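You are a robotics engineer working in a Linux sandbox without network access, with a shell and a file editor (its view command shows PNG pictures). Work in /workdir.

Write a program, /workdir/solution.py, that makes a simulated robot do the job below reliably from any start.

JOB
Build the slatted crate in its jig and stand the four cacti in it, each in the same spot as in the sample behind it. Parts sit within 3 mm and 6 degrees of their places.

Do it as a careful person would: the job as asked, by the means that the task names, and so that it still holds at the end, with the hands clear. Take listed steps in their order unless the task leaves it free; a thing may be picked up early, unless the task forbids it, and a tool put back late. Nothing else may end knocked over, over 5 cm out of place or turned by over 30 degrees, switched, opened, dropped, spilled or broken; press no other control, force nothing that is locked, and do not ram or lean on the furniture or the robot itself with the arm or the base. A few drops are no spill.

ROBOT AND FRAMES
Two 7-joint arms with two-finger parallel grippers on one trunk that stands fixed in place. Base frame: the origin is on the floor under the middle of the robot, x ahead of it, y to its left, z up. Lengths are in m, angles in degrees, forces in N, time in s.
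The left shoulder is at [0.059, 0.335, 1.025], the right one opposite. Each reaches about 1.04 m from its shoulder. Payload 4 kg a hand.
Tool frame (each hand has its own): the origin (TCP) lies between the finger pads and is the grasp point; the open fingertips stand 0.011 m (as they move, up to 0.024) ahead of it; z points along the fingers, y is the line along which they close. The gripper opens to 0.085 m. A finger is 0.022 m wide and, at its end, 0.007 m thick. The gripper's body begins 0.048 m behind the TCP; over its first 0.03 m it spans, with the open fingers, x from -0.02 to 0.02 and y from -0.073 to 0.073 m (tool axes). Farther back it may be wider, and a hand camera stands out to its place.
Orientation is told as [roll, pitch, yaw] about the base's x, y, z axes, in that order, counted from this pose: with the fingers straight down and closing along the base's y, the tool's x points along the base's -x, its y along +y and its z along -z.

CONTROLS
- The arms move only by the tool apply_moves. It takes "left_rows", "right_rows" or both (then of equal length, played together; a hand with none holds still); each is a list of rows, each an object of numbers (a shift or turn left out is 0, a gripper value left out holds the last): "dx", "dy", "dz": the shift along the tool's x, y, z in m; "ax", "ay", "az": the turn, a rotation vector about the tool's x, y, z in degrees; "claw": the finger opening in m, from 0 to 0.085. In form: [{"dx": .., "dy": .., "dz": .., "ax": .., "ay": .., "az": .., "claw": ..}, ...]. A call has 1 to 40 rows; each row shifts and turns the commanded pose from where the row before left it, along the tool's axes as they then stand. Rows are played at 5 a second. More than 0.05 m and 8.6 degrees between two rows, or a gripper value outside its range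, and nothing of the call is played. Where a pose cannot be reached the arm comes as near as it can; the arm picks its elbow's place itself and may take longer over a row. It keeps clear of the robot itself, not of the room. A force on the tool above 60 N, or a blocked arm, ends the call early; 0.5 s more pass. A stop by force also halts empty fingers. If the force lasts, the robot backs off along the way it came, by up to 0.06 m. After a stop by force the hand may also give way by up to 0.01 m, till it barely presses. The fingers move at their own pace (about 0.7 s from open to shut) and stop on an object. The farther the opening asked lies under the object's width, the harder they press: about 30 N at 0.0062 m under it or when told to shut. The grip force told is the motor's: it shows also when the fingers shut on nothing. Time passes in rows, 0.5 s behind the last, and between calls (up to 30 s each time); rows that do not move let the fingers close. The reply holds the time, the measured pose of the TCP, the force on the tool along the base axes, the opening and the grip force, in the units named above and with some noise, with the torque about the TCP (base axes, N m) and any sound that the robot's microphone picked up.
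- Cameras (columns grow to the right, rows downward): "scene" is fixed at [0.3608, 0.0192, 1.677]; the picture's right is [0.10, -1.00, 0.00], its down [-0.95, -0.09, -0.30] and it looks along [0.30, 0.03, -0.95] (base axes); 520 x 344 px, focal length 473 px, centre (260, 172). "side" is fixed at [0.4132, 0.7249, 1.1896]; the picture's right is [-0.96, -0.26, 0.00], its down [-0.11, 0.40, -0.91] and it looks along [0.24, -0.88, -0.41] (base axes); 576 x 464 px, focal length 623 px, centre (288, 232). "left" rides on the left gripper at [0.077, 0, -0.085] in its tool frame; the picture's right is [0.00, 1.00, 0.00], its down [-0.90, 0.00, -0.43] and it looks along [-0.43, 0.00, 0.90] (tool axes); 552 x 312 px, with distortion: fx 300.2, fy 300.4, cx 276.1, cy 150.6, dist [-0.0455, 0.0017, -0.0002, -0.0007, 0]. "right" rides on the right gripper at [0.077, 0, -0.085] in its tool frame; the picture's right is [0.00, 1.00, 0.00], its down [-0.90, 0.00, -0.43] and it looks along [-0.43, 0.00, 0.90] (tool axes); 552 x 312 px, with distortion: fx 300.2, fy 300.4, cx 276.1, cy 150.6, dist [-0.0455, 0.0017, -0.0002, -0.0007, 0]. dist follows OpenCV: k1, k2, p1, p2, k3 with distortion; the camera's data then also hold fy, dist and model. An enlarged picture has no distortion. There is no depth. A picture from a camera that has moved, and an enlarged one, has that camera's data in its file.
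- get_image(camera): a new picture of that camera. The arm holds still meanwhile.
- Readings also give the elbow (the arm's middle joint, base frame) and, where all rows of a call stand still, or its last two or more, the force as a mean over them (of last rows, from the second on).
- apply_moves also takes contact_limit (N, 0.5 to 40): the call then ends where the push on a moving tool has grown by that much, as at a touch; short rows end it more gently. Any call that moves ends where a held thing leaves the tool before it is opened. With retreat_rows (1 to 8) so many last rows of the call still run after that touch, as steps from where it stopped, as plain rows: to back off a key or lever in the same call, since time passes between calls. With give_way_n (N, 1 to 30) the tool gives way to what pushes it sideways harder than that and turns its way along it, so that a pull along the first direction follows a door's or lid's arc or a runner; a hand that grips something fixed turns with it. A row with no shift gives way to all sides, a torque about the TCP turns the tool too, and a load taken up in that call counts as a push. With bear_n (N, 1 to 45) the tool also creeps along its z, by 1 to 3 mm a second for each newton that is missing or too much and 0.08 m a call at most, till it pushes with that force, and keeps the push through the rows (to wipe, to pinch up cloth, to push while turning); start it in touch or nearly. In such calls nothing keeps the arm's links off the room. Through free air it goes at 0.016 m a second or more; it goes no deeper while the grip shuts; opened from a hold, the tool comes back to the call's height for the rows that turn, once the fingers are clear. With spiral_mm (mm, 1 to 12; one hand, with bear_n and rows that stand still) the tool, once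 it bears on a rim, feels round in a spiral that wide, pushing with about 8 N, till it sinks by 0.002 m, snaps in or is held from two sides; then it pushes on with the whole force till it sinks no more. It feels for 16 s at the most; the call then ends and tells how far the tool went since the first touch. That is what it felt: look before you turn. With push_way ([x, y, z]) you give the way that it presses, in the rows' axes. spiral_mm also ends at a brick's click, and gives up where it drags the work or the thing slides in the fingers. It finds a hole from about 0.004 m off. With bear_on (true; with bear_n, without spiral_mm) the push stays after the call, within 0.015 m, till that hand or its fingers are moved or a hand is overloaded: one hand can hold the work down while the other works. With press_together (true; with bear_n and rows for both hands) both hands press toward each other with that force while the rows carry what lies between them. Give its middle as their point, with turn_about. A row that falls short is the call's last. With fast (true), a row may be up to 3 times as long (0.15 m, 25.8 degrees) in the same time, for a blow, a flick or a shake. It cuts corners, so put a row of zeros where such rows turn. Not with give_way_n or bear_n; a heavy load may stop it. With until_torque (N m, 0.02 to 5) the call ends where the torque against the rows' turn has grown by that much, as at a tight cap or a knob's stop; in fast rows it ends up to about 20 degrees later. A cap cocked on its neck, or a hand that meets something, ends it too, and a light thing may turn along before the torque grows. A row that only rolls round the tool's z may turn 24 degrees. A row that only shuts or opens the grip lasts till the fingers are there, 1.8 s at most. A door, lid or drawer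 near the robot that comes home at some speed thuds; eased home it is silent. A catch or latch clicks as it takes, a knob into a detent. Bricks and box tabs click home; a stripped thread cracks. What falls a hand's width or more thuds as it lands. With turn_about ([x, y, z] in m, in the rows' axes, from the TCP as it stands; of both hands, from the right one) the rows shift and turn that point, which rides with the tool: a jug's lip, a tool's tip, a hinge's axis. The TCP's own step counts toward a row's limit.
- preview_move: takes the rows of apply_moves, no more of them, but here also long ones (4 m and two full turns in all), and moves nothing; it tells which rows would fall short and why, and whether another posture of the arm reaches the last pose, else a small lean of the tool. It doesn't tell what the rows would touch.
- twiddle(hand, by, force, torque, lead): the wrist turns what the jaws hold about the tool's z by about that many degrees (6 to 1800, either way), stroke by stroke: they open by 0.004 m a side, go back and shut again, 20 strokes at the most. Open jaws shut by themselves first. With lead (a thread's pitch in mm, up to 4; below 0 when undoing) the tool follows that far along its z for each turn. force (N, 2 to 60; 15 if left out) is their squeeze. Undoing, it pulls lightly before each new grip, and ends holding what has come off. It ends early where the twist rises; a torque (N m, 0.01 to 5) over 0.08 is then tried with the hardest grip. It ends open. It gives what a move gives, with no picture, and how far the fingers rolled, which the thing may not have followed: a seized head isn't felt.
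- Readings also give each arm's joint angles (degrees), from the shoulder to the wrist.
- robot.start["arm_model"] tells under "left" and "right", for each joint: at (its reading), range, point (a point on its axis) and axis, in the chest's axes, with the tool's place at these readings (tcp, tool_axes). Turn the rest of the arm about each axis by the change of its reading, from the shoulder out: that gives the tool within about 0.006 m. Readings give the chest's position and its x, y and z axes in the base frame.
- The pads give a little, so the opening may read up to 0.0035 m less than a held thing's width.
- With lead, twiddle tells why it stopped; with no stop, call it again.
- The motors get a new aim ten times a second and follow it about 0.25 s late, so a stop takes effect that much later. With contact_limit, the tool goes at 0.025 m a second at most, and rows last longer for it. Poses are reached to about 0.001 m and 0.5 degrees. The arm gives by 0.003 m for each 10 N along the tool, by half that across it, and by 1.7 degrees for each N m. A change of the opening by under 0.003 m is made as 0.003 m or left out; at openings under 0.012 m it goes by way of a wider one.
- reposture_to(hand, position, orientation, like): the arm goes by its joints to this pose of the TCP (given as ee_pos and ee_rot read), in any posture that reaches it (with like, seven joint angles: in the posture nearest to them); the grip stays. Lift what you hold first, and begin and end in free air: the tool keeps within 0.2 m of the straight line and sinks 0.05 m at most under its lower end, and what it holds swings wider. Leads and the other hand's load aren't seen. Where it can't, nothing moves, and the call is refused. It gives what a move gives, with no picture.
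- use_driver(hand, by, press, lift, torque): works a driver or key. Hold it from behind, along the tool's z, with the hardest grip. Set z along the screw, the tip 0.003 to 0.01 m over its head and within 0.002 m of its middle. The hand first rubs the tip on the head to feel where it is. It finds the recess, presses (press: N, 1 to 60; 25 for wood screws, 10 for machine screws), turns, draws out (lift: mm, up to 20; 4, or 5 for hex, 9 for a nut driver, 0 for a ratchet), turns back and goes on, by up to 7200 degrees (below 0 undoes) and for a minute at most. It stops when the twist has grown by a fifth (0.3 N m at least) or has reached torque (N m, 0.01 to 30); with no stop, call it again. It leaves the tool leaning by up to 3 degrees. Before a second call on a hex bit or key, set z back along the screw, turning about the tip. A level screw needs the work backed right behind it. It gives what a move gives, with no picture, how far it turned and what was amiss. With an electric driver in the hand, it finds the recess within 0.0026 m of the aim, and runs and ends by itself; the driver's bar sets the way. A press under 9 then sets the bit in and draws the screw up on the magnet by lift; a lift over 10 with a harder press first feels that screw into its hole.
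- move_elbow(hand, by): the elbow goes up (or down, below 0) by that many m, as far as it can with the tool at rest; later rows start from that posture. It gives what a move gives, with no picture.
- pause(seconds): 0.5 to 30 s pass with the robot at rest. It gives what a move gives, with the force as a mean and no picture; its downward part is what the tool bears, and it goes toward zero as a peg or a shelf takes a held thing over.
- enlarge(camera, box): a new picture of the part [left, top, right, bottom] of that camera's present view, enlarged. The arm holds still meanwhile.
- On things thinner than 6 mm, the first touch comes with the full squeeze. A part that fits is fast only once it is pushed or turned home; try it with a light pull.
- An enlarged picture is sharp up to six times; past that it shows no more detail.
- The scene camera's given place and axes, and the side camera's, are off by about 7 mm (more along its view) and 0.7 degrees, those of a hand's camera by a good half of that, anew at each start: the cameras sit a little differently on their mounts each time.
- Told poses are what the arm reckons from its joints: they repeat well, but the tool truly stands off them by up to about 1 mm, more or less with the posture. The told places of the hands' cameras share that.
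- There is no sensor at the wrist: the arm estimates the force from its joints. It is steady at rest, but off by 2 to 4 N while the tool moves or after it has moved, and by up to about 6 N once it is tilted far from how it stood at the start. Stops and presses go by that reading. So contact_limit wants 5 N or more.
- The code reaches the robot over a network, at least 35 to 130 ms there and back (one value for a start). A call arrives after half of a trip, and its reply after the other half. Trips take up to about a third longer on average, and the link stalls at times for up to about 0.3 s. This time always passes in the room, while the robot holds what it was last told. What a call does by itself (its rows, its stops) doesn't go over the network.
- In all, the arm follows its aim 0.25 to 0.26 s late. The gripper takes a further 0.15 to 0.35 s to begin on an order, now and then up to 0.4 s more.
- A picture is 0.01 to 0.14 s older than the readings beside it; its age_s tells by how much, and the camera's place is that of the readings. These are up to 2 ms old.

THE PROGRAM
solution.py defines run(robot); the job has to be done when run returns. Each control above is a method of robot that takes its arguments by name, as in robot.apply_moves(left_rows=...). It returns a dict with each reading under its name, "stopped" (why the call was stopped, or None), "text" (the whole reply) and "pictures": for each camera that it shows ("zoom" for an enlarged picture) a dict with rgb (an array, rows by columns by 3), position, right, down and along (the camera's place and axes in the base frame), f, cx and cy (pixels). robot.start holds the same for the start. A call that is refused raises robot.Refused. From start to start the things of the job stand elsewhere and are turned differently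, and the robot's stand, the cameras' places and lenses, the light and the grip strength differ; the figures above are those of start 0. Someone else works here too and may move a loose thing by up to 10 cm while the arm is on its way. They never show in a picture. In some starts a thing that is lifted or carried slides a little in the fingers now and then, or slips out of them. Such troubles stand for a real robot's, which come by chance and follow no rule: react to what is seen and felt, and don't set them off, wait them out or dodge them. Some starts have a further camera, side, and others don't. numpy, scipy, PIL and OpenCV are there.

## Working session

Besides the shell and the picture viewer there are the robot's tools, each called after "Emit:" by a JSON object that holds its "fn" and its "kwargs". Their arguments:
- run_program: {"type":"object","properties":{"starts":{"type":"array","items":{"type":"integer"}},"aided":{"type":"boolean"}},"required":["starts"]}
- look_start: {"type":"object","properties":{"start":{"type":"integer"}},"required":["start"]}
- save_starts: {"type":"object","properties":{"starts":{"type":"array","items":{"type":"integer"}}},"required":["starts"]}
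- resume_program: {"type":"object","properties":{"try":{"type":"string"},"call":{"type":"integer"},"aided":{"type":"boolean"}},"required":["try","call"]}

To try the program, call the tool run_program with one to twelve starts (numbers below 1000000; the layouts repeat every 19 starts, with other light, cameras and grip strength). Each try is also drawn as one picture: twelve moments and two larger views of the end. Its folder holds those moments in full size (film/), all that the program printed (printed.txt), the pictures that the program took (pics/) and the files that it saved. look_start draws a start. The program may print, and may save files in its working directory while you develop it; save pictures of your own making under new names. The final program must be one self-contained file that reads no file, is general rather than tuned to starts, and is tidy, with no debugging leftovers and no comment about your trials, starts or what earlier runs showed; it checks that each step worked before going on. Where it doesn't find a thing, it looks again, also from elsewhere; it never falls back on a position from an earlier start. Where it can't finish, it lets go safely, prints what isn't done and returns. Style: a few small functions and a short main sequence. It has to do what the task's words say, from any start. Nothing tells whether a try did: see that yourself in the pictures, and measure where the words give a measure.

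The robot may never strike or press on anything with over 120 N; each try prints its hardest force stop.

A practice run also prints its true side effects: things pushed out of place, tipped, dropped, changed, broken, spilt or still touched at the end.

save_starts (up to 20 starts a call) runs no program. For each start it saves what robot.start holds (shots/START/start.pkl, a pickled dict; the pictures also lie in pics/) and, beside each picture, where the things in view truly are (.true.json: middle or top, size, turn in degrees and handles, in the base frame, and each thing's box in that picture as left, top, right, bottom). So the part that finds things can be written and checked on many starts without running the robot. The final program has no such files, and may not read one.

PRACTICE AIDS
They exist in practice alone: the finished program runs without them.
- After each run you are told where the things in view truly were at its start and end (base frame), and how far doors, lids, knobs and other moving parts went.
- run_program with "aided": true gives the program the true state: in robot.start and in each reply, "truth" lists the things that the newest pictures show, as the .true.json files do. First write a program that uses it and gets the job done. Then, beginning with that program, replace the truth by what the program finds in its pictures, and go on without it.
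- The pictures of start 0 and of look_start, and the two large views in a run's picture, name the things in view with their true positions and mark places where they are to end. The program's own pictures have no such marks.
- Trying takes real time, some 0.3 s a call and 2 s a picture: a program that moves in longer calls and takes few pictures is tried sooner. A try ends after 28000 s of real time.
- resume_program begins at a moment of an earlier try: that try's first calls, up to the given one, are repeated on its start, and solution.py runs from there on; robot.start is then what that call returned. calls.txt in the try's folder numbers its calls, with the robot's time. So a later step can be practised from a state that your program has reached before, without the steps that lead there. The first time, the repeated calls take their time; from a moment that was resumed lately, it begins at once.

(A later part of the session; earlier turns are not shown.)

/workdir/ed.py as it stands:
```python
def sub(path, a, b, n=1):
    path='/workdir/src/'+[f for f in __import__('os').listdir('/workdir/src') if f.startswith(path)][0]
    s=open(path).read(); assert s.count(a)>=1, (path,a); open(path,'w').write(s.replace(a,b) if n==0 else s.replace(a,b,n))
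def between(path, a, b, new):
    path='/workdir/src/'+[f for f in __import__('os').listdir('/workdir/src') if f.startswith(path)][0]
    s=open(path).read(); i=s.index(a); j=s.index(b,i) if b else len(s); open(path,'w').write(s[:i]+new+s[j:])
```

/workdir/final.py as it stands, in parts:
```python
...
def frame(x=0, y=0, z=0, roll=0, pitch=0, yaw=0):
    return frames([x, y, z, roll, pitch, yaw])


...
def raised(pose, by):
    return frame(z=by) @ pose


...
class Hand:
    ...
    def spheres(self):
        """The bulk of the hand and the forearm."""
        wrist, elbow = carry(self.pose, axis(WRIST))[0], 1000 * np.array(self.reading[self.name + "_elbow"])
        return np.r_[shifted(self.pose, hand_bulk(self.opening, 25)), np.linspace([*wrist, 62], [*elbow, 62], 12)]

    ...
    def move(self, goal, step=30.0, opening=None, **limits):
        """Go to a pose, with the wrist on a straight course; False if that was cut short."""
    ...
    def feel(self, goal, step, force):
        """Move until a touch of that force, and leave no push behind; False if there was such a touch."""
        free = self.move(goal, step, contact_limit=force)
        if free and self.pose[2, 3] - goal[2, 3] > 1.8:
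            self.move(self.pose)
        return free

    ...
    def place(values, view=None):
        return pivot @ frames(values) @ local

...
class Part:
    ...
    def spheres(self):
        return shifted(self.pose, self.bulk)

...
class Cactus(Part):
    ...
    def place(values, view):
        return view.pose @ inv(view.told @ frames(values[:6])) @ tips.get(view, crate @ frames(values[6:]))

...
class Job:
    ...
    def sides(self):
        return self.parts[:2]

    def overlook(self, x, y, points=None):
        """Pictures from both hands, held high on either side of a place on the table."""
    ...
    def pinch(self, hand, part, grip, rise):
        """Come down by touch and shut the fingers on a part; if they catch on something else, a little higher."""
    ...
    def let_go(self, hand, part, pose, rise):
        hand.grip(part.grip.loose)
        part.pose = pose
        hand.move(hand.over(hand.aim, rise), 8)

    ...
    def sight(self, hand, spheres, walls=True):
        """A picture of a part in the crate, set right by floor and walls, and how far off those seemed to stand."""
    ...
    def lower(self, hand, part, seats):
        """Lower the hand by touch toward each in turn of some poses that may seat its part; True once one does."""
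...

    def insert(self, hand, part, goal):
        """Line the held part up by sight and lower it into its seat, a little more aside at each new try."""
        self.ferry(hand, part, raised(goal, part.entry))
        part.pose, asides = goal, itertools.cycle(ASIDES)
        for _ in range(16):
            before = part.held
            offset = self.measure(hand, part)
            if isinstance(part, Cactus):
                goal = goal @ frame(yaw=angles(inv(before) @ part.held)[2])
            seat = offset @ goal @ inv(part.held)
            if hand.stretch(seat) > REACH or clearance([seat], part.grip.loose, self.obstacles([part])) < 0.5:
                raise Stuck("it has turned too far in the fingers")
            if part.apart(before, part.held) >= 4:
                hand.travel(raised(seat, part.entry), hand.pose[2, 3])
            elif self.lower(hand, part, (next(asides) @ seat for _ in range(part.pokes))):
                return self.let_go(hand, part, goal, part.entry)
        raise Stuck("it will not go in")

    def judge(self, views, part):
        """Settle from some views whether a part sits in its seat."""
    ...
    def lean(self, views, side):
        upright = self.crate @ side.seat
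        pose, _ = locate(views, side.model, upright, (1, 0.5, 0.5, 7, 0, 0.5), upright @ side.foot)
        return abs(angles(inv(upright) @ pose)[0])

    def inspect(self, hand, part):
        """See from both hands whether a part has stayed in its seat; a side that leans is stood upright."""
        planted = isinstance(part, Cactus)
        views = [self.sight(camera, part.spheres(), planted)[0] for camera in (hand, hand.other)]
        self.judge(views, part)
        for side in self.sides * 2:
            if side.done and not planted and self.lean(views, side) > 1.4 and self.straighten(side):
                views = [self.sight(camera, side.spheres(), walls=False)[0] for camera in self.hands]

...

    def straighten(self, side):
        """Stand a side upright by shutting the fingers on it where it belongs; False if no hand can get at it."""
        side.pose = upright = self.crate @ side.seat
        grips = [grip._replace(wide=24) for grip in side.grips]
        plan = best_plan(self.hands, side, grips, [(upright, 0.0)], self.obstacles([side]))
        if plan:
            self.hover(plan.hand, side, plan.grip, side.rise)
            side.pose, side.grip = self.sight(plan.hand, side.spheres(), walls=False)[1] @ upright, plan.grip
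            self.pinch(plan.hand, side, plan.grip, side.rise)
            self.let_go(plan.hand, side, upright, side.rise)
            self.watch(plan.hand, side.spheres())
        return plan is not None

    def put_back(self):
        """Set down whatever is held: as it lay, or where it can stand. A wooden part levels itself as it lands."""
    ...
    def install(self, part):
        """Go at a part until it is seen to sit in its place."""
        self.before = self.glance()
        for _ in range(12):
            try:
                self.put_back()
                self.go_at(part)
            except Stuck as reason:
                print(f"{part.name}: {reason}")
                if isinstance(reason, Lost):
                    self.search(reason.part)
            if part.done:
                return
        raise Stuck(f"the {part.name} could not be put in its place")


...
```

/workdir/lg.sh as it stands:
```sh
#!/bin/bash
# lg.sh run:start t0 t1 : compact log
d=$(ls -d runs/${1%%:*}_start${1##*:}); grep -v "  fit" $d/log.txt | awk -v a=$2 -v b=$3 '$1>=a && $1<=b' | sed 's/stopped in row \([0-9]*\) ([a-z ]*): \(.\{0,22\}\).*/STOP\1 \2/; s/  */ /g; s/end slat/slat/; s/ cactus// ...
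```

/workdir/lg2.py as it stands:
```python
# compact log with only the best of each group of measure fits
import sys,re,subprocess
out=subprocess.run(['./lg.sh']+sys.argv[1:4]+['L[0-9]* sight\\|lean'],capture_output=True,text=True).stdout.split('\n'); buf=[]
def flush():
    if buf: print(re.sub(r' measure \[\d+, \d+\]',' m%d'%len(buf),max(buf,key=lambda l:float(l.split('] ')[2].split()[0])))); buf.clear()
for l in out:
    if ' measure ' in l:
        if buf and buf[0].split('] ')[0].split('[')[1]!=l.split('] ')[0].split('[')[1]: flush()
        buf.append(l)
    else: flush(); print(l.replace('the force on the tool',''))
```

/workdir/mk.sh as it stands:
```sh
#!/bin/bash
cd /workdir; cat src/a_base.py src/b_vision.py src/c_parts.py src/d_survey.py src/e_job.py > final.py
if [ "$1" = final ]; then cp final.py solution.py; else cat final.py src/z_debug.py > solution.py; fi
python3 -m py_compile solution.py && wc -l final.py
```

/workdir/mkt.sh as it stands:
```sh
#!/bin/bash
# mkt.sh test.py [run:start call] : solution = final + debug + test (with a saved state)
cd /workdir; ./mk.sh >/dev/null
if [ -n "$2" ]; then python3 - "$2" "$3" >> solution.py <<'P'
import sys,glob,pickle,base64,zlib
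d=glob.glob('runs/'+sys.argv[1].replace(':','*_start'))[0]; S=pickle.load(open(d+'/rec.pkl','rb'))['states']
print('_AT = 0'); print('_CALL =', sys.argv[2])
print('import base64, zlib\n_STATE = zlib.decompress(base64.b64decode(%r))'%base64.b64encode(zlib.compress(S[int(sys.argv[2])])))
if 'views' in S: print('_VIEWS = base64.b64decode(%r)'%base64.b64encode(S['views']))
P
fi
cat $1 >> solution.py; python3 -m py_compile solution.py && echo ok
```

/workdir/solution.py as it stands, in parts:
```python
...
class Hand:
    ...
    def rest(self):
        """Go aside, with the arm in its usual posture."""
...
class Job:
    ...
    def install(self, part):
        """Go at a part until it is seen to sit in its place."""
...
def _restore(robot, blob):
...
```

```bash
cd /workdir && python3 - <<'E'
from ed import *
sub('e','''            elif self.lower(hand, part, (next(asides) @ seat for _ in range(part.pokes))):
                return self.let_go(hand, part, goal, part.entry)
''','''            elif self.lower(hand, part, (next(asides) @ seat for _ in range(part.pokes))):
                if isinstance(part, Side):
                    self.ease_home(hand, part)
                return self.let_go(hand, part, goal, part.entry)
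''')
sub('e','''    def insert(self, hand, part, goal):''','''    def ease_home(self, hand, side):
        """Ease a held side inward and down, as its lowest slat can land on the jig's corner stops."""
        inward, start = frame(*-1.5 * (self.crate @ side.seat)[:3, 1]), hand.aim
        hand.move(inward @ raised(start, 1), 1)
        hand.feel(inward @ raised(start, -5), 1.5, 7)
        hand.move(inv(inward) @ hand.aim)

    def insert(self, hand, part, goal):''')
between('e','''    def inspect(self, hand, part):''','''    def straighten(self, side):''','''    def true_up(self, views):
        """Stand upright any side that is seen to lean."""
        for side in self.sides * 3:
            if side.done and self.lean(views, side) > 1.4 and self.straighten(side):
                views = [self.sight(hand, side.spheres(), walls=False)[0] for hand in self.hands]

    def inspect(self, hand, part):
        """See from both hands whether a part has stayed in its seat, and whether the sides are still upright."""
        views = [self.sight(camera, part.spheres(), walls=not part.flat)[0] for camera in (hand, hand.other)]
        self.judge(views, part)
        if part.flat:
            self.true_up(views)

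    def oversee(self, spheres, walls=True):
        """Pictures of something in the crate, from both hands held high."""
        self.overlook(*self.crate[:2, 3])
        return [self.sight(hand, spheres, walls)[0] for hand in self.hands]

    def review(self):
        """Look at the finished crate from both sides, for a cactus that a later one has put out of place."""
        cacti = [part for part in self.parts if isinstance(part, Cactus)]
        views = self.oversee(np.concatenate([cactus.spheres() for cactus in cacti]))
        for cactus in cacti:
            with contextlib.suppress(Lost):
                self.judge(views, cactus)

''')
sub('e','''            self.pinch(plan.hand, side, plan.grip, side.rise)
''','''            self.pinch(plan.hand, side, plan.grip, side.rise)
            self.ease_home(plan.hand, side)
''')
sub('e','''        for _ in range(12):
            try:
                self.put_back()
''','''        for attempt in range(12):
            try:
                self.put_back()
                if attempt and isinstance(part, Slat):
                    self.true_up(self.oversee(self.sides[0].spheres(), walls=False))
''')
E
cat ed.py; ./mk.sh; grep -n "def straighten" -B3 -A16 final.py
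```

```text
def sub(path, a, b, n=1):
    path='/workdir/src/'+[f for f in __import__('os').listdir('/workdir/src') if f.startswith(path)][0]
    s=open(path).read(); assert s.count(a)>=1, (path,a); open(path,'w').write(s.replace(a,b) if n==0 else s.replace(a,b,n))
def between(path, a, b, new):
    path='/workdir/src/'+[f for f in __import__('os').listdir('/workdir/src') if f.startswith(path)][0]
    s=open(path).read(); i=s.index(a); j=s.index(b,i) if b else len(s); open(path,'w').write(s[:i]+new+s[j:])
1618 final.py
1543-            with contextlib.suppress(Lost):
1544-                self.judge(views, cactus)
1545-
1546:    def straighten(self, side):
1547-        """Stand a side upright by shutting the fingers on it where it belongs; False if no hand can get at it."""
1548-        side.pose = upright = self.crate @ side.seat
1549-        grips = [grip._replace(wide=24) for grip in side.grips]
1550-        plan = best_plan(self.hands, side, grips, [(upright, 0.0)], self.obstacles([side]))
1551-        if plan:
1552-            self.hover(plan.hand, side, plan.grip, side.rise)
1553-            side.pose, side.grip = self.sight(plan.hand, side.spheres(), walls=False)[1] @ upright, plan.grip
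1554-            self.pinch(plan.hand, side, plan.grip, side.rise)
1555-            self.ease_home(plan.hand, side)
1556-            self.let_go(plan.hand, side, upright, side.rise)
1557-            self.watch(plan.hand, side.spheres())
1558-        return plan is not None
1559-
1560-    def put_back(self):
1561-        """Set down whatever is held: as it lay, or where it can stand. A wooden part levels itself as it lands."""
1562-        for hand in self.hands:
```

```bash
cd /workdir && python3 - <<'E'
from ed import *
sub('e','''        for side in self.sides * 3:
            if side.done and self.lean(views, side) > 1.4 and self.straighten(side):
                views = [self.sight(hand, side.spheres(), walls=False)[0] for hand in self.hands]
''','''        for side in self.sides * 3:
            with contextlib.suppress(Lost):
                if side.done and self.lean(views, side) > 1.4 and self.straighten(side):
                    views = [self.sight(hand, side.spheres(), walls=False)[0] for hand in self.hands]
''')
E
cat > tests/go_on.py <<'E'

def _run(robot):
    first = robot.start
    job = _restore(robot, _STATE)
    for h in job.hands:
        h.reading = first; h.aim = h.pose
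    for part in [p for p in job.parts if not p.done][:N]:
        job.install(part)
    for h in job.hands: h.rest()
E
./mkt.sh tests/go_on.py 049:211 254; echo "N=2" >> solution.py
```

```text
ok
```

Emit:
{"fn": "resume_program", "kwargs": {"try": "048_start211", "call": 247, "aided": true}}

```text
start 211: the program ran to its end; ended at 604 s after 132 calls; force stops 0; side effects: none; picture: runs/052_start211/film.png
truly, at the start (base frame, m): slatted crate side middle [0.727, -0.185, 0.769], turned -90.0 degrees; slatted crate side middle [0.775, -0.185, 0.769], turned -90.0 degrees; eared end slat middle [0.626, 0.231, 0.744], turned -90.0 degrees; eared end slat middle [0.626, 0.195, 0.744], turned -90.0 degrees; eared end slat middle [0.626, 0.159, 0.744], turned -90.0 degrees; eared end slat middle [0.74, 0.231, 0.744], turned -90.0 degrees; eared end slat middle [0.74, 0.195, 0.744], turned -90.0 degrees; eared end slat middle [0.74, 0.159, 0.744], turned -90.0 degrees; big potted barrel cactus middle [0.522, -0.071, 0.76], turned -165.0 degrees; big potted cluster cactus middle [0.744, 0.125, 0.77], turned -147.0 degrees; big potted saguaro cactus middle [0.869, -0.119, 0.777], turned -65.0 degrees; big potted column cactus middle [0.623, -0.226, 0.772], turned 62.0 degrees; dresser cornice middle [0.537, 0.4, 0.739], turned -90.0 degrees; dresser shelf middle [0.601, 0.385, 0.748], turned -90.0 degrees; dresser shelf middle [0.659, 0.385, 0.748], turned -90.0 degrees; plate rack middle [0.74, 0.385, 0.787], turned -90.0 degrees
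truly, at the end (base frame, m): slatted crate side middle [0.634, 0.01, 0.773], turned 90.0 degrees; slatted crate side middle [0.723, 0.01, 0.773], turned -90.0 degrees; eared end slat middle [0.626, 0.231, 0.744], turned -90.0 degrees; eared end slat middle [0.626, 0.195, 0.744], turned -90.0 degrees; eared end slat middle [0.679, -0.048, 0.758], turned -90.0 degrees; eared end slat middle [0.74, 0.231, 0.744], turned -90.0 degrees; eared end slat middle [0.74, 0.195, 0.744], turned -90.0 degrees; eared end slat middle [0.678, 0.068, 0.758], turned -90.0 degrees; big potted barrel cactus middle [0.522, -0.071, 0.76], turned -165.0 degrees; big potted cluster cactus middle [0.528, 0.021, 0.77], turned -155.0 degrees; big potted saguaro cactus middle [0.869, -0.119, 0.777], turned -65.0 degrees; big potted column cactus middle [0.623, -0.226, 0.772], turned 62.0 degrees; dresser cornice middle [0.537, 0.4, 0.739], turned -90.0 degrees; dresser shelf middle [0.601, 0.385, 0.748], turned -90.0 degrees; dresser shelf middle [0.659, 0.385, 0.748], turned -90.0 degrees; plate rack middle [0.74, 0.385, 0.787], turned -90.0 degrees
```

```bash
cd /workdir && ./lg.sh 052:211 0 700 "L[0-9]* sight\| measure " | cut -c1-200
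```

```text
 378 state 264 slat
 378 plan slat 0.5 left [0 12. 180.] [0 12. 180.] 3 [678.3 -48.1 757.4] 0.1s
 392 L0 look_ov [271] slat d [-0.2 -1.2 0.1 0 0 0.1] 0.99 [626.6 158.7 744.6 0 0 0 ] true [626. 159. 744.] top 754 yaw -90.0 tilt 0
 396 #273 l 8 [626.9 159.5 769.1] F [-0.3, 1.1, 0.7] w 14.3 g 0.2 
 397 #274 l [626.8 158.7 769.4] F [-0.6, 0.9, 0.1] w 3.1 g 33.6 
 423 #288 l 7 [680.8 -49.7 840.1] F [-3.0, 1.1, 7.5] w 2.8 g 33.8 
 432 #295 l 7 [679.7 -48.3 784. ] F [-1.6, 1.2, 2.2] w 2.8 g 33.4 
 435 #296 l 7 [679.8 -48.5 782.9] F [-1.3, 1.2, 2.3] w 2.8 g 33.3 STOP8 the force on the tool 
 436 #297 l [679.8 -48.5 782.9] F [-1.0, 1.0, 1.6] w 12.9 g 0.1 
 441 L13 judge [300, 302] slat d [0.4 0.5 0.3 0 -1. 0 ] 0.68 [678.7 -47.6 757.7 0 -1. 0 ] true [679. -48. 758.] top 768 yaw -90.0 tilt 1
 441 L14 lean [300, 302] side d [0.4 0.1 -0.5 0.2 0 -0.1] 0.63 [627.8 10.4 806.5 0.2 0 89.9] true [635. 10. 773.] top 807 yaw 90.0 tilt 0
 441 L15 lean [300, 302] side d [-0.2 0.1 0.4 1.3 0 0.1] 0.83 [727.7 10.1 807.5 1.3 0 -89.9] true [722. 10. 774.] top 809 yaw -90.0 tilt 1
 441 L16 lean [300, 302] side d [0.4 0.1 -0.5 0.2 0 -0.1] 0.63 [627.8 10.4 806.5 0.2 0 89.9] true [635. 10. 773.] top 807 yaw 90.0 tilt 0
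 441 L17 lean [300, 302] side d [-0.2 0.1 0.4 1.3 0 0.1] 0.83 [727.7 10.1 807.5 1.3 0 -89.9] true [722. 10. 774.] top 809 yaw -90.0 tilt 1
 441 L18 lean [300, 302] side d [0.4 0.1 -0.5 0.2 0 -0.1] 0.63 [627.8 10.4 806.5 0.2 0 89.9] true [635. 10. 773.] top 807 yaw 90.0 tilt 0
 441 L19 lean [300, 302] side d [-0.2 0.1 0.4 1.3 0 0.1] 0.83 [727.7 10.1 807.5 1.3 0 -89.9] true [722. 10. 774.] top 809 yaw -90.0 tilt 1
 465 state 313 slat
 465 plan slat None 0.1s
 465 plan slat 0.0 left [0 6. 180.] [0 6. 180.] 3 [678.3 67.9 757.4] 0.1s
 465 plan cluster 0.3 left [0 8. 208.7] [0 8. 207.] 19 [528.3 20. 729.9] 0.8s
 479 L20 look_ov [320] cluster d [0.1 1.3 0 0 -0.2 5.2] 0.94 [744.2 125. 730. 0 -0.2 -143.1] true [744. 125. 770.] top 809 yaw -147.0 tilt 0
 484 #322 l 8 [743.6 124.4 791.9] F [-0.5, 1.2, 1.0] w 30.0 g 0.2 
 486 #323 l [743.8 124.2 792.2] F [-0.4, 0.4, 1.0] w 18.5 g 38.6 
 502 MOVED big potted cluster [527. 21. 821.] [527. 21. 770.] tilt 0
 502 #329 l 6 [527.5 19.5 792.2] F [-0.3, 1.3, 1.9] w 18.5 g 38.8 STOP20 the force on the tool 
 504 #330 l [527.6 19.4 792.2] F [0.0, 1.4, 2.0] w 24.9 g 0.1 
 525 L23 lean [343, 345] side d [0.1 0 0 0.4 0 0.1] 0.94 [628.1 10. 807. 0.4 0 90. ] true [635. 10. 773.] top 807 yaw 90.0 tilt 0
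 525 L24 lean [343, 345] side d [-0.4 0 0.4 1. 0 0.4] 0.98 [728. 10.3 807.5 1. 0 -89.6] true [722. 10. 774.] top 809 yaw -90.0 tilt 1
 525 L25 lean [343, 345] side d [0.1 0 0 0.4 0 0.1] 0.94 [628.1 10. 807. 0.4 0 90. ] true [635. 10. 773.] top 807 yaw 90.0 tilt 0
 525 L26 lean [343, 345] side d [-0.4 0 0.4 1. 0 0.4] 0.98 [728. 10.3 807.5 1. 0 -89.6] true [722. 10. 774.] top 809 yaw -90.0 tilt 1
 525 L27 lean [343, 345] side d [0.1 0 0 0.4 0 0.1] 0.94 [628.1 10. 807. 0.4 0 90. ] true [635. 10. 773.] top 807 yaw 90.0 tilt 0
 525 L28 lean [343, 345] side d [-0.4 0 0.4 1. 0 0.4] 0.98 [728. 10.3 807.5 1. 0 -89.6] true [722. 10. 774.] top 809 yaw -90.0 tilt 1
 525 state 345 slat
 525 plan slat 0.0 left [0 6. 180.] [0 6. 180.] 3 [678.3 67.9 757.4] 0.1s
 539 L29 look_ov [352] slat d [0.1 -0.9 0.2 0 0.1 0 ] 0.99 [740.9 158.8 744.8 0 0.1 -0.1] true [740. 159. 744.] top 754 yaw -90.0 tilt 0
 543 #354 l 8 [741.6 158.6 769.2] F [-1.3, 2.2, 0.4] w 13.7 g 0.2 
 544 #355 l [741.6 158.5 769.3] F [-0.8, 1.4, 0.4] w 2.8 g 33.9 
 569 #369 l 7 [678.8 67.6 832.7] F [-0.6, 1.3, 0.9] w 2.8 g 33.9 
 578 #375 l 7 [678.8 68. 784.2] F [-1.4, 0.6, 2.0] w 2.8 g 34.0 
 580 #376 l 7 [679.2 67.7 782. ] F [-0.6, 1.3, 2.4] w 2.8 g 34.2 STOP8 the force on the tool 
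 581 #377 l [679.2 67.7 781.9] F [-0.7, 1.1, 2.1] w 12.9 g 0.0 
 586 L42 judge [380, 382] slat d [0.7 0.1 -0.1 0 0 -0.1] 0.75 [679.1 68. 757.3 0 0 -0.1] true [678. 68. 758.] top 767 yaw -90.0 tilt 0
 586 L43 lean [380, 382] side d [0.4 0.1 0.2 -0.1 0 0 ] 0.70 [627.5 10.4 807.1 -0.1 0 90. ] true [634. 10. 773.] top 807 yaw 90.0 tilt 0
 586 L44 lean [380, 382] side d [-0.5 0.1 0.2 0.1 0 0.1] 0.93 [728.9 10.4 807.1 0.1 0 -89.9] true [723. 10. 773.] top 807 yaw -90.0 tilt 0
 586 L45 lean [380, 382] side d [0.4 0.1 0.2 -0.1 0 0 ] 0.70 [627.5 10.4 807.1 -0.1 0 90. ] true [634. 10. 773.] top 807 yaw 90.0 tilt 0
 586 L46 lean [380, 382] side d [-0.5 0.1 0.2 0.1 0 0.1] 0.93 [728.9 10.4 807.1 0.1 0 -89.9] true [723. 10. 773.] top 807 yaw -90.0 tilt 0
 586 L47 lean [380, 382] side d [0.4 0.1 0.2 -0.1 0 0 ] 0.70 [627.5 10.4 807.1 -0.1 0 90. ] true [634. 10. 773.] top 807 yaw 90.0 tilt 0
 586 L48 lean [380, 382] side d [-0.5 0.1 0.2 0.1 0 0.1] 0.93 [728.9 10.4 807.1 0.1 0 -89.9] true [723. 10. 773.] top 807 yaw -90.0 tilt 0
 604 real time 233
```

```bash
cd /workdir && ./mk.sh
```

```text
1619 final.py
```

Emit:
{"fn": "run_program", "kwargs": {"starts": [210,211,50,51,53,55], "aided": true}}

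```text
start 210: the program ran to its end; ended at 5136 s after 2949 calls; force stops 0; side effects: none; picture: runs/053_start210/film.png
truly, at the start (base frame, m): slatted crate side middle [0.727, -0.285, 0.769], turned -90.0 degrees; slatted crate side middle [0.775, -0.285, 0.769], turned -90.0 degrees; eared end slat middle [0.626, 0.131, 0.744], turned -90.0 degrees; eared end slat middle [0.626, 0.095, 0.744], turned -90.0 degrees; eared end slat middle [0.626, 0.059, 0.744], turned -90.0 degrees; eared end slat middle [0.74, 0.131, 0.744], turned -90.0 degrees; eared end slat middle [0.74, 0.095, 0.744], turned -90.0 degrees; eared end slat middle [0.74, 0.059, 0.744], turned -90.0 degrees; big potted barrel cactus middle [0.543, -0.143, 0.76], turned -61.0 degrees; big potted cluster cactus middle [0.539, -0.093, 0.77], turned -15.0 degrees; big potted saguaro cactus middle [0.893, -0.32, 0.777], turned -150.0 degrees; big potted column cactus middle [0.526, -0.022, 0.772], turned 58.0 degrees; crate floor middle [0.678, -0.09, 0.742], turned -90.0 degrees; dresser cornice middle [0.537, 0.3, 0.739], turned -90.0 degrees; dresser shelf middle [0.601, 0.285, 0.748], turned -90.0 degrees; dresser shelf middle [0.659, 0.285, 0.748], turned -90.0 degrees
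truly, at the end (base frame, m): slatted crate side middle [0.634, -0.09, 0.773], turned 90.0 degrees; slatted crate side middle [0.725, -0.09, 0.774], turned -90.0 degrees; eared end slat middle [0.678, -0.148, 0.796], turned -90.0 degrees; eared end slat middle [0.678, -0.148, 0.777], turned -90.0 degrees; eared end slat middle [0.678, -0.148, 0.758], turned -90.0 degrees; eared end slat middle [0.678, -0.032, 0.796], turned -90.0 degrees; eared end slat middle [0.678, -0.032, 0.777], turned -90.0 degrees; eared end slat middle [0.679, -0.032, 0.758], turned -90.0 degrees; big potted barrel cactus middle [0.661, -0.067, 0.769], turned -65.0 degrees; big potted cluster cactus middle [0.662, -0.113, 0.779], turned -1.0 degrees; big potted saguaro cactus middle [0.714, -0.1, 0.767], turned 141.0 degrees; big potted column cactus middle [0.695, -0.113, 0.781], turned 57.0 degrees; dresser cornice middle [0.537, 0.3, 0.739], turned -90.0 degrees; dresser shelf middle [0.601, 0.285, 0.748], turned -90.0 degrees; dresser base middle [0.668, 0.475, 0.765], turned -90.0 degrees; dresser shelf middle [0.659, 0.285, 0.748], turned -90.0 degrees
end slat: it slipped out of the fingers
saguaro cactus: it cannot be seen in its seat
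saguaro cactus: there is no room to take it
saguaro cactus: there is no room to take it
saguaro cactus: there is no room to take it
saguaro cactus: there is no room to take it
saguaro cactus: the fingers did not get hold of it
saguaro cactus: it is not where it was seen
saguaro cactus: there is no room to take it
saguaro cactus: there is no room to take it
saguaro cactus: there is no room to take it
saguaro cactus: there is no room to take it
saguaro cactus: there is no room to take it
Stopped, as the saguaro cactus could not be put in its place. Not done: saguaro cactus.

start 211: the program ran to its end; ended at 1351 s after 798 calls; force stops 0; side effects: none; picture: runs/053_start211/film.png
truly, at the start (base frame, m): slatted crate side middle [0.727, -0.185, 0.769], turned -90.0 degrees; slatted crate side middle [0.775, -0.185, 0.769], turned -90.0 degrees; eared end slat middle [0.626, 0.231, 0.744], turned -90.0 degrees; eared end slat middle [0.626, 0.195, 0.744], turned -90.0 degrees; eared end slat middle [0.626, 0.159, 0.744], turned -90.0 degrees; eared end slat middle [0.74, 0.231, 0.744], turned -90.0 degrees; eared end slat middle [0.74, 0.195, 0.744], turned -90.0 degrees; eared end slat middle [0.74, 0.159, 0.744], turned -90.0 degrees; big potted barrel cactus middle [0.522, -0.071, 0.76], turned -165.0 degrees; big potted cluster cactus middle [0.744, 0.125, 0.77], turned -147.0 degrees; big potted saguaro cactus middle [0.869, -0.119, 0.777], turned -65.0 degrees; big potted column cactus middle [0.623, -0.226, 0.772], turned 62.0 degrees; dresser cornice middle [0.537, 0.4, 0.739], turned -90.0 degrees; dresser shelf middle [0.601, 0.385, 0.748], turned -90.0 degrees; dresser shelf middle [0.659, 0.385, 0.748], turned -90.0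 degrees; plate rack middle [0.74, 0.385, 0.787], turned -90.0 degrees
truly, at the end (base frame, m): slatted crate side middle [0.635, 0.011, 0.773], turned 90.0 degrees; slatted crate side middle [0.723, 0.011, 0.773], turned -90.0 degrees; eared end slat middle [0.679, -0.047, 0.795], turned -90.0 degrees; eared end slat middle [0.679, -0.047, 0.776], turned -90.0 degrees; eared end slat middle [0.679, -0.047, 0.757], turned -89.0 degrees; eared end slat middle [0.679, 0.069, 0.795], turned -90.0 degrees; eared end slat middle [0.679, 0.069, 0.776], turned -90.0 degrees; eared end slat middle [0.679, 0.069, 0.757], turned -90.0 degrees; big potted barrel cactus middle [0.661, 0.035, 0.769], turned 171.0 degrees; big potted cluster cactus middle [0.661, -0.013, 0.779], turned 176.0 degrees; big potted saguaro cactus middle [0.697, 0.033, 0.786], turned -32.0 degrees; big potted column cactus middle [0.696, -0.012, 0.781], turned 36.0 degrees; dresser cornice middle [0.537, 0.4, 0.739], turned -90.0 degrees; dresser shelf middle [0.601, 0.385, 0.748], turned -90.0 degrees; dresser shelf middle [0.659, 0.385, 0.748], turned -90.0 degrees; plate rack middle [0.74, 0.385, 0.787], turned -90.0 degrees

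start 50: the program ran to its end; ended at 1199 s after 728 calls; force stops 0; side effects: none; picture: runs/053_start50/film.png
truly, at the start (base frame, m): slatted crate side middle [0.726, -0.185, 0.769], turned -90.0 degrees; slatted crate side middle [0.774, -0.185, 0.769], turned -90.0 degrees; eared end slat middle [0.626, 0.231, 0.744], turned -90.0 degrees; eared end slat middle [0.626, 0.195, 0.744], turned -90.0 degrees; eared end slat middle [0.626, 0.159, 0.744], turned -90.0 degrees; eared end slat middle [0.74, 0.231, 0.744], turned -90.0 degrees; eared end slat middle [0.74, 0.195, 0.744], turned -90.0 degrees; eared end slat middle [0.74, 0.159, 0.744], turned -90.0 degrees; big potted barrel cactus middle [0.528, 0.078, 0.76], turned 15.0 degrees; big potted cluster cactus middle [0.812, -0.24, 0.77], turned 93.0 degrees; big potted saguaro cactus middle [0.684, -0.217, 0.777], turned -132.0 degrees; big potted column cactus middle [0.552, -0.102, 0.772], turned 99.0 degrees; crate floor middle [0.678, 0.01, 0.742], turned -90.0 degrees; dresser cornice middle [0.537, 0.4, 0.739], turned -90.0 degrees; dresser shelf middle [0.601, 0.385, 0.748], turned -90.0 degrees
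truly, at the end (base frame, m): slatted crate side middle [0.635, 0.01, 0.773], turned 90.0 degrees; slatted crate side middle [0.722, 0.01, 0.773], turned -90.0 degrees; eared end slat middle [0.679, -0.048, 0.795], turned -90.0 degrees; eared end slat middle [0.678, -0.048, 0.776], turned -90.0 degrees; eared end slat middle [0.678, -0.048, 0.757], turned -91.0 degrees; eared end slat middle [0.679, 0.068, 0.795], turned -90.0 degrees; eared end slat middle [0.679, 0.068, 0.776], turned -90.0 degrees; eared end slat middle [0.678, 0.068, 0.757], turned -90.0 degrees; big potted barrel cactus middle [0.661, 0.033, 0.769], turned 0.0 degrees; big potted cluster cactus middle [0.662, -0.012, 0.779], turned 68.0 degrees; big potted saguaro cactus middle [0.696, 0.034, 0.786], turned 179.0 degrees; big potted column cactus middle [0.695, -0.013, 0.781], turned 79.0 degrees; dresser cornice middle [0.537, 0.4, 0.739], turned -90.0 degrees; dresser shelf middle [0.601, 0.385, 0.748], turned -90.0 degrees; dresser shelf middle [0.659, 0.385, 0.748], turned -90.0 degrees; plate rack middle [0.74, 0.385, 0.787], turned -90.0 degrees

start 51: the program ran to its end; ended at 1199 s after 729 calls; force stops 0; side effects: none; picture: runs/053_start51/film.png
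truly, at the start (base frame, m): slatted crate side middle [0.727, -0.135, 0.769], turned -90.0 degrees; slatted crate side middle [0.775, -0.135, 0.769], turned -90.0 degrees; eared end slat middle [0.626, 0.281, 0.744], turned -90.0 degrees; eared end slat middle [0.626, 0.245, 0.744], turned -90.0 degrees; eared end slat middle [0.626, 0.209, 0.744], turned -90.0 degrees; eared end slat middle [0.74, 0.281, 0.744], turned -90.0 degrees; eared end slat middle [0.74, 0.245, 0.744], turned -90.0 degrees; eared end slat middle [0.74, 0.209, 0.744], turned -90.0 degrees; big potted barrel cactus middle [0.578, -0.056, 0.76], turned -24.0 degrees; big potted cluster cactus middle [0.629, -0.204, 0.77], turned 1.0 degrees; big potted saguaro cactus middle [0.818, -0.124, 0.777], turned -106.0 degrees; big potted column cactus middle [0.758, -0.246, 0.772], turned -147.0 degrees; crate floor middle [0.678, 0.06, 0.742], turned -90.0 degrees; dresser shelf middle [0.601, 0.435, 0.748], turned -90.0 degrees; dresser cornice middle [0.537, 0.45, 0.739], turned -90.0 degrees; dresser shelf middle [0.659, 0.435, 0.748], turned -90.0 degrees
truly, at the end (base frame, m): slatted crate side middle [0.634, 0.06, 0.773], turned 90.0 degrees; slatted crate side middle [0.722, 0.06, 0.773], turned -90.0 degrees; eared end slat middle [0.679, 0.002, 0.795], turned -91.0 degrees; eared end slat middle [0.679, 0.002, 0.776], turned -91.0 degrees; eared end slat middle [0.679, 0.002, 0.757], turned -90.0 degrees; eared end slat middle [0.679, 0.118, 0.795], turned -90.0 degrees; eared end slat middle [0.679, 0.118, 0.776], turned -90.0 degrees; eared end slat middle [0.679, 0.118, 0.757], turned -90.0 degrees; big potted barrel cactus middle [0.662, 0.083, 0.769], turned -30.0 degrees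; big potted cluster cactus middle [0.66, 0.036, 0.779], turned 1.0 degrees; big potted saguaro cactus middle [0.697, 0.082, 0.786], turned -154.0 degrees; big potted column cactus middle [0.695, 0.037, 0.781], turned -157.0 degrees; dresser cornice middle [0.537, 0.45, 0.739], turned -90.0 degrees; dresser shelf middle [0.601, 0.435, 0.748], turned -90.0 degrees; dresser shelf middle [0.659, 0.435, 0.748], turned -90.0 degrees; plate rack middle [0.74, 0.435, 0.787], turned -90.0 degrees

start 53: the program ran to its end; ended at 1407 s after 815 calls; force stops 0; side effects: none; picture: runs/053_start53/film.png
truly, at the start (base frame, m): slatted crate side middle [0.726, -0.185, 0.769], turned -90.0 degrees; slatted crate side middle [0.774, -0.185, 0.769], turned -90.0 degrees; eared end slat middle [0.626, 0.231, 0.744], turned -90.0 degrees; eared end slat middle [0.626, 0.195, 0.744], turned -90.0 degrees; eared end slat middle [0.626, 0.159, 0.744], turned -90.0 degrees; eared end slat middle [0.74, 0.231, 0.744], turned -90.0 degrees; eared end slat middle [0.74, 0.195, 0.744], turned -90.0 degrees; eared end slat middle [0.74, 0.159, 0.744], turned -90.0 degrees; big potted barrel cactus middle [0.928, -0.159, 0.76], turned -101.0 degrees; big potted cluster cactus middle [0.513, 0.076, 0.77], turned -86.0 degrees; big potted saguaro cactus middle [0.623, -0.14, 0.777], turned 108.0 degrees; big potted column cactus middle [0.749, -0.29, 0.772], turned 38.0 degrees; dresser shelf middle [0.601, 0.385, 0.748], turned -90.0 degrees; dresser cornice middle [0.537, 0.4, 0.739], turned -90.0 degrees; dresser shelf middle [0.659, 0.385, 0.748], turned -90.0 degrees; plate rack middle [0.74, 0.385, 0.787], turned -90.0 degrees
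truly, at the end (base frame, m): slatted crate side middle [0.634, 0.009, 0.773], turned 90.0 degrees; slatted crate side middle [0.722, 0.009, 0.773], turned -90.0 degrees; eared end slat middle [0.678, -0.049, 0.795], turned -90.0 degrees; eared end slat middle [0.677, -0.049, 0.776], turned -90.0 degrees; eared end slat middle [0.677, -0.049, 0.757], turned -90.0 degrees; eared end slat middle [0.678, 0.067, 0.795], turned -90.0 degrees; eared end slat middle [0.678, 0.067, 0.776], turned -90.0 degrees; eared end slat middle [0.677, 0.067, 0.757], turned -90.0 degrees; big potted barrel cactus middle [0.66, 0.032, 0.769], turned -135.0 degrees; big potted cluster cactus middle [0.661, -0.015, 0.779], turned -97.0 degrees; big potted saguaro cactus middle [0.695, 0.032, 0.786], turned 177.0 degrees; big potted column cactus middle [0.695, -0.014, 0.781], turned -14.0 degrees; dresser cornice middle [0.537, 0.4, 0.739], turned -90.0 degrees; dresser shelf middle [0.601, 0.385, 0.748], turned -90.0 degrees; dresser shelf middle [0.659, 0.385, 0.748], turned -90.0 degrees; plate rack middle [0.74, 0.385, 0.787], turned -90.0 degrees

start 55: the program ran to its end; ended at 1750 s after 981 calls; force stops 0; side effects: none; picture: runs/053_start55/film.png
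truly, at the start (base frame, m): slatted crate side middle [0.726, -0.185, 0.769], turned -90.0 degrees; slatted crate side middle [0.774, -0.185, 0.769], turned -90.0 degrees; eared end slat middle [0.626, 0.231, 0.744], turned -90.0 degrees; eared end slat middle [0.626, 0.195, 0.744], turned -90.0 degrees; eared end slat middle [0.626, 0.159, 0.744], turned -90.0 degrees; eared end slat middle [0.74, 0.231, 0.744], turned -90.0 degrees; eared end slat middle [0.74, 0.195, 0.744], turned -90.0 degrees; eared end slat middle [0.74, 0.159, 0.744], turned -90.0 degrees; big potted barrel cactus middle [0.522, 0.11, 0.76], turned -137.0 degrees; big potted cluster cactus middle [0.553, 0.047, 0.77], turned 49.0 degrees; big potted saguaro cactus middle [0.526, -0.251, 0.777], turned 61.0 degrees; big potted column cactus middle [0.752, 0.124, 0.772], turned -172.0 degrees; dresser cornice middle [0.537, 0.4, 0.739], turned -90.0 degrees; dresser shelf middle [0.601, 0.385, 0.748], turned -90.0 degrees; dresser shelf middle [0.659, 0.385, 0.748], turned -90.0 degrees; crate floor middle [0.678, 0.01, 0.742], turned -90.0 degrees
truly, at the end (base frame, m): slatted crate side middle [0.635, 0.009, 0.773], turned 90.0 degrees; slatted crate side middle [0.723, 0.009, 0.773], turned -90.0 degrees; eared end slat middle [0.678, -0.049, 0.795], turned -90.0 degrees; eared end slat middle [0.679, -0.049, 0.776], turned -90.0 degrees; eared end slat middle [0.678, -0.049, 0.757], turned -90.0 degrees; eared end slat middle [0.678, 0.067, 0.795], turned -90.0 degrees; eared end slat middle [0.679, 0.067, 0.776], turned -90.0 degrees; eared end slat middle [0.679, 0.067, 0.757], turned -90.0 degrees; big potted barrel cactus middle [0.66, 0.032, 0.769], turned -133.0 degrees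; big potted cluster cactus middle [0.66, -0.014, 0.779], turned 59.0 degrees; big potted saguaro cactus middle [0.697, 0.031, 0.786], turned 6.0 degrees; big potted column cactus middle [0.697, -0.014, 0.781], turned -166.0 degrees; dresser cornice middle [0.537, 0.4, 0.739], turned -90.0 degrees; dresser shelf middle [0.601, 0.385, 0.748], turned -90.0 degrees; dresser shelf middle [0.659, 0.385, 0.748], turned -90.0 degrees; plate rack middle [0.74, 0.385, 0.787], turned -90.0 degrees
side: it slipped out of the fingers
side: it is not where it was seen
end slat: it slipped out of the fingers
```

```bash
cd /workdir && grep -n "state .* saguaro" runs/053_start210/log.txt | head -3; t0=$(grep "state .* saguaro" runs/053_start210/log.txt | head -1 | awk '{print $1}'); python3 lg2.py 053:210 $t0 $((t0+200)) | cut -c1-200 | head -60
```

```text
322: 1181 state 754 saguaro cactus
451: 1662 state 1083 saguaro cactus
463: 1962 state 1247 saguaro cactus
 1181 state 754 saguaro
 1181 plan saguaro 4.4 right [0 40. -156.7] [0 40. -219.1] 12.5 [695.3 -67.5 738.9] 0.7s
 1196 L204 look_ov [761] saguaro d [-2.5 -0.2 -0.1 -0.1 0 -2.1] 0.87 [892.5 -319.1 729.9 -0.1 0 -149.7] true [893. -320. 777.] top 823 yaw -150.0 tilt 0
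 1200 #763 r 8 [885.8 -322. 813.4] F [1.6, 0.6, 0.1] w 23.7 g 0.1 
 1202 #764 r [885.8 -321.9 813.2] F [1.5, 0.6, 0.1] w 12.2 g 21.9 
 1217 #771 l [485.6 161.9 1045.1] F [-3.6, 1.0, -1.0] w 6.1 g 0.0 left hand out of reach, approached as far as the arm can: row 8 (row 8: the arm would meet the other arm
 1219 L207 m3 saguaro d [-0.3 0.6 -0.5 0.4 -0.6 0.9] 0.75 [695.1 -67.9 814.4 0.1 -0.5 151.1] true [696. -67. 862.] top 909 yaw 150.0 tilt 0
 1225 #777 r 7 [690.2 -61.7 890.9] F [2.5, 0.0, 1.4] w 12.2 g 22.3 right hand out of reach, approached as far as the arm can: row 3 (row 3: the arm would meet the other a
 1230 #781 l [486. 159.4 1045.6] F [-2.2, 1.0, -1.2] w 6.1 g 0.1 left hand out of reach, approached as far as the arm can: row 1 (row 1: the arm would meet the other arm;
 1232 L212 m3 saguaro d [-0.2 0.3 -0.5 0.2 -0.1 1.2] 0.76 [695.1 -67. 814.7 0 -0.3 151. ] true [696. -66. 862.] top 909 yaw 150.0 tilt 0
 1235 #787 r 7 [690.1 -61.4 898.9] F [1.7, 1.5, 0.8] w 12.2 g 22.3 right hand out of reach, approached as far as the arm can: row 1 (row 1: the arm would meet the other a
 1242 #790 l [486.7 159.7 1046. ] F [-2.2, 0.9, -1.1] w 6.1 g 0.0 left hand out of reach, approached as far as the arm can: row 1 (row 1: the arm would meet the other arm
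 1244 L217 m3 saguaro d [-0.1 0.8 0.6 0.6 -0.4 -0.3] 0.70 [694.2 -67.3 815.3 0.2 -0.7 149.4] true [696. -66. 862.] top 909 yaw 150.0 tilt 0
 1247 #796 r 7 [690.1 -61.4 898.9] F [1.6, 1.5, 0.8] w 12.2 g 22.1 right hand out of reach, approached as far as the arm can: row 1 (row 1: the arm would meet the other a
 1250 #799 l [486.8 159.7 1046. ] F [-2.1, 1.0, -1.0] w 6.1 g 0.1 left hand out of reach, approached as far as the arm can: row 1 (row 1: the arm would meet the other arm
 1252 L222 m3 saguaro d [0 0.9 0.1 0.6 0 0 ] 0.70 [694.1 -67.3 815.3 0.2 -0.8 149.8] true [696. -66. 862.] top 909 yaw 151.0 tilt 0
 1255 #805 r 7 [690.1 -61.4 898.9] F [1.6, 1.5, 0.7] w 12.2 g 21.5 right hand out of reach, approached as far as the arm can: row 1 (row 1: the arm would meet the other a
 1258 #808 l [486.7 159.7 1046. ] F [-2.2, 1.1, -0.9] w 6.1 g 0.0 left hand out of reach, approached as far as the arm can: row 1 (row 1: the arm would meet the other arm
 1260 L227 m3 saguaro d [0 0.9 -0.1 0.7 0 0.1] 0.73 [694. -67.3 815.3 0.3 -0.8 149.9] true [696. -66. 862.] top 909 yaw 151.0 tilt 0
 1264 #814 r 7 [690.1 -61.4 898.9] F [1.6, 1.5, 0.6] w 12.2 g 21.9 right hand out of reach, approached as far as the arm can: row 1 (row 1: the arm would meet the other a
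 1266 #817 l [486.8 159.7 1046. ] F [-2.2, 1.1, -0.8] w 6.1 g 0.0 left hand out of reach, approached as far as the arm can: row 1 (row 1: the arm would meet the other arm
 1268 L232 m3 saguaro d [-0.1 0.6 -0.6 -0.3 0.6 0.6] 0.71 [695.6 -66.7 814.6 -0.6 -0.1 150.4] true [696. -66. 862.] top 909 yaw 151.0 tilt 0
 1272 #823 r 7 [691.6 -62.3 895.5] F [1.7, -0.1, 1.7] w 12.2 g 21.9 right hand out of reach, approached as far as the arm can: row 2 (row 2: the arm would meet the other 
 1275 #826 l [487. 160.1 1045.3] F [-1.5, -0.9, -0.6] w 6.1 g 0.0 left hand out of reach, approached as far as the arm can: row 1 (row 1: the arm would meet the other arm
 1277 L237 m3 saguaro d [0.4 0.8 1. 0.8 -0.6 0.2] 0.72 [694.5 -68.6 816. 0.9 -0.5 150.1] true [696. -67. 863.] top 910 yaw 151.0 tilt 1
 1281 #832 r 7 [690.7 -61.9 899.2] F [2.1, 1.1, 1.2] w 12.2 g 21.2 right hand out of reach, approached as far as the arm can: row 1 (row 1: the arm would meet the other a
 1284 #835 l [487. 160.1 1045.3] F [-1.5, -0.9, -0.7] w 6.1 g 0.1 left hand out of reach, approached as far as the arm can: row 1 (row 1: the arm would meet the other arm
 1286 L242 m3 saguaro d [0 0.8 -0.2 0.7 0.1 0.2] 0.71 [694.6 -68.6 815.8 0.9 -0.4 150.1] true [696. -67. 863.] top 910 yaw 151.0 tilt 1
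 1289 #841 r 7 [690.7 -61.9 899.2] F [2.0, 1.1, 1.1] w 12.2 g 21.8 right hand out of reach, approached as far as the arm can: row 1 (row 1: the arm would meet the other a
 1292 #844 l [487. 160.1 1045.3] F [-1.5, -0.9, -0.7] w 6.1 g 0.1 left hand out of reach, approached as far as the arm can: row 1 (row 1: the arm would meet the other arm
 1294 L247 m3 saguaro d [0 0.8 0.1 0.7 0 0.4] 0.72 [694.6 -68.6 815.9 0.9 -0.4 150.3] true [696. -67. 863.] top 910 yaw 151.0 tilt 1
 1297 #850 r 7 [690.7 -61.9 899.2] F [2.1, 1.1, 1.1] w 12.2 g 22.0 right hand out of reach, approached as far as the arm can: row 1 (row 1: the arm would meet the other a
 1300 #853 l [487. 160.1 1045.3] F [-1.4, -0.8, -0.6] w 6.1 g 0.0 left hand out of reach, approached as far as the arm can: row 1 (row 1: the arm would meet the other arm
 1302 L252 m3 saguaro d [-0.1 0.8 0 0.6 0 0.6] 0.73 [694.7 -68.5 815.9 0.8 -0.4 150.5] true [696. -67. 863.] top 910 yaw 151.0 tilt 1
 1305 #859 r 7 [690.7 -61.9 899.2] F [2.0, 1.2, 1.1] w 12.2 g 21.7 right hand out of reach, approached as far as the arm can: row 1 (row 1: the arm would meet the other a
 1308 #862 l [487. 160.1 1045.3] F [-1.3, -0.8, -0.6] w 6.1 g 0.0 left hand out of reach, approached as far as the arm can: row 1 (row 1: the arm would meet the other arm
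 1310 L257 m3 saguaro d [0.1 0.8 -0.5 -0.1 0.5 1.1] 0.70 [695.8 -68.1 815.4 0.1 0.2 151. ] true [696. -67. 863.] top 910 yaw 152.0 tilt 1
 1314 #868 r 7 [691.7 -62.8 889.7] F [3.1, 1.6, 0.9] w 12.2 g 21.9 right hand out of reach, approached as far as the arm can: row 4 (row 4: the arm would meet the other a
 1318 #872 l [488.1 160.7 1045.3] F [-2.2, -0.4, -0.4] w 6.1 g 0.0 left hand out of reach, approached as far as the arm can: row 1 (row 1: the arm would meet the other ar
 1320 L262 m3 saguaro d [-0.2 0.7 0.6 0.6 -0.4 1. ] 0.72 [693.9 -69.2 815. 0.7 -0.8 150.9] true [696. -68. 862.] top 909 yaw 152.0 tilt 1
 1324 #878 r 7 [690.5 -63. 898.3] F [1.9, -0.7, -0.5] w 12.2 g 22.2 right hand out of reach, approached as far as the arm can: row 1 (row 1: the arm would meet the other 
 1327 #881 l [488.6 161.4 1045.1] F [-2.5, -0.5, -1.3] w 6.1 g 0.0 left hand out of reach, approached as far as the arm can: row 1 (row 1: the arm would meet the other ar
 1329 L267 m3 saguaro d [-0.1 0.8 0 0.6 0.1 1. ] 0.72 [694. -69.3 815. 0.7 -0.7 150.9] true [696. -68. 862.] top 909 yaw 152.0 tilt 1
 1332 #887 r 7 [690.5 -63. 898.3] F [1.9, -0.7, -0.6] w 12.2 g 21.3 right hand out of reach, approached as far as the arm can: row 1 (row 1: the arm would meet the other 
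 1335 #890 l [488.6 161.4 1045.1] F [-2.4, -0.4, -1.2] w 6.1 g 0.0 left hand out of reach, approached as far as the arm can: row 1 (row 1: the arm would meet the other ar
 1337 L272 m3 saguaro d [0 0.9 0 0.6 0 0.8] 0.70 [694.1 -69.4 815. 0.7 -0.6 150.7] true [696. -68. 862.] top 909 yaw 152.0 tilt 1
 1341 #896 r 7 [690.5 -63. 898.3] F [2.0, -0.7, -0.6] w 12.2 g 21.7 right hand out of reach, approached as far as the arm can: row 1 (row 1: the arm would meet the other 
 1343 #899 l [488.6 161.4 1045.1] F [-2.2, -0.3, -1.2] w 6.1 g 0.1 left hand out of reach, approached as far as the arm can: row 1 (row 1: the arm would meet the other ar
 1346 L277 m3 saguaro d [-0.5 0.6 -2.2 -0.9 2.6 1.2] 0.74 [698.4 -70.1 812.8 -0.3 2.2 151.2] true [696. -68. 862.] top 909 yaw 152.0 tilt 1
 1350 #906 l [489.2 160.5 1044.8] F [-1.8, 0.0, -0.7] w 6.1 g 0.0 left hand out of reach, approached as far as the arm can: row 1 (row 1: the arm would meet the other arm
 1352 L284 m3 saguaro d [-1.9 0.2 -5. -1. -3.3 2.2] 0.61 [704.7 -74.3 810.4 1.3 7.9 151.9] true [694. -66. 864.] top 911 yaw 152.0 tilt 2
 1359 #912 r 7 [690.9 -60.7 828.5] F [2.9, 0.2, 3.6] w 12.2 g 21.4 
 1361 #913 r 7 [690.8 -60.7 828.5] F [3.4, 0.4, 2.5] w 12.2 g 21.8 STOP6  
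 1362 #914 r [690.8 -60.8 828.5] F [2.3, 0.8, 1.3] w 18.9 g 0.2 
 1367 L287 judge [917, 919] saguaro d [0.9 1.4 -3.4 -7.3 12.2 4.1] 0.06 [693.9 -68.3 735.5 -7.4 12.2 157.7] true [713. -100. 767.] top 799 yaw 139.0 tilt 71
 1367 PRINT saguaro: it cannot be seen in its seat
```

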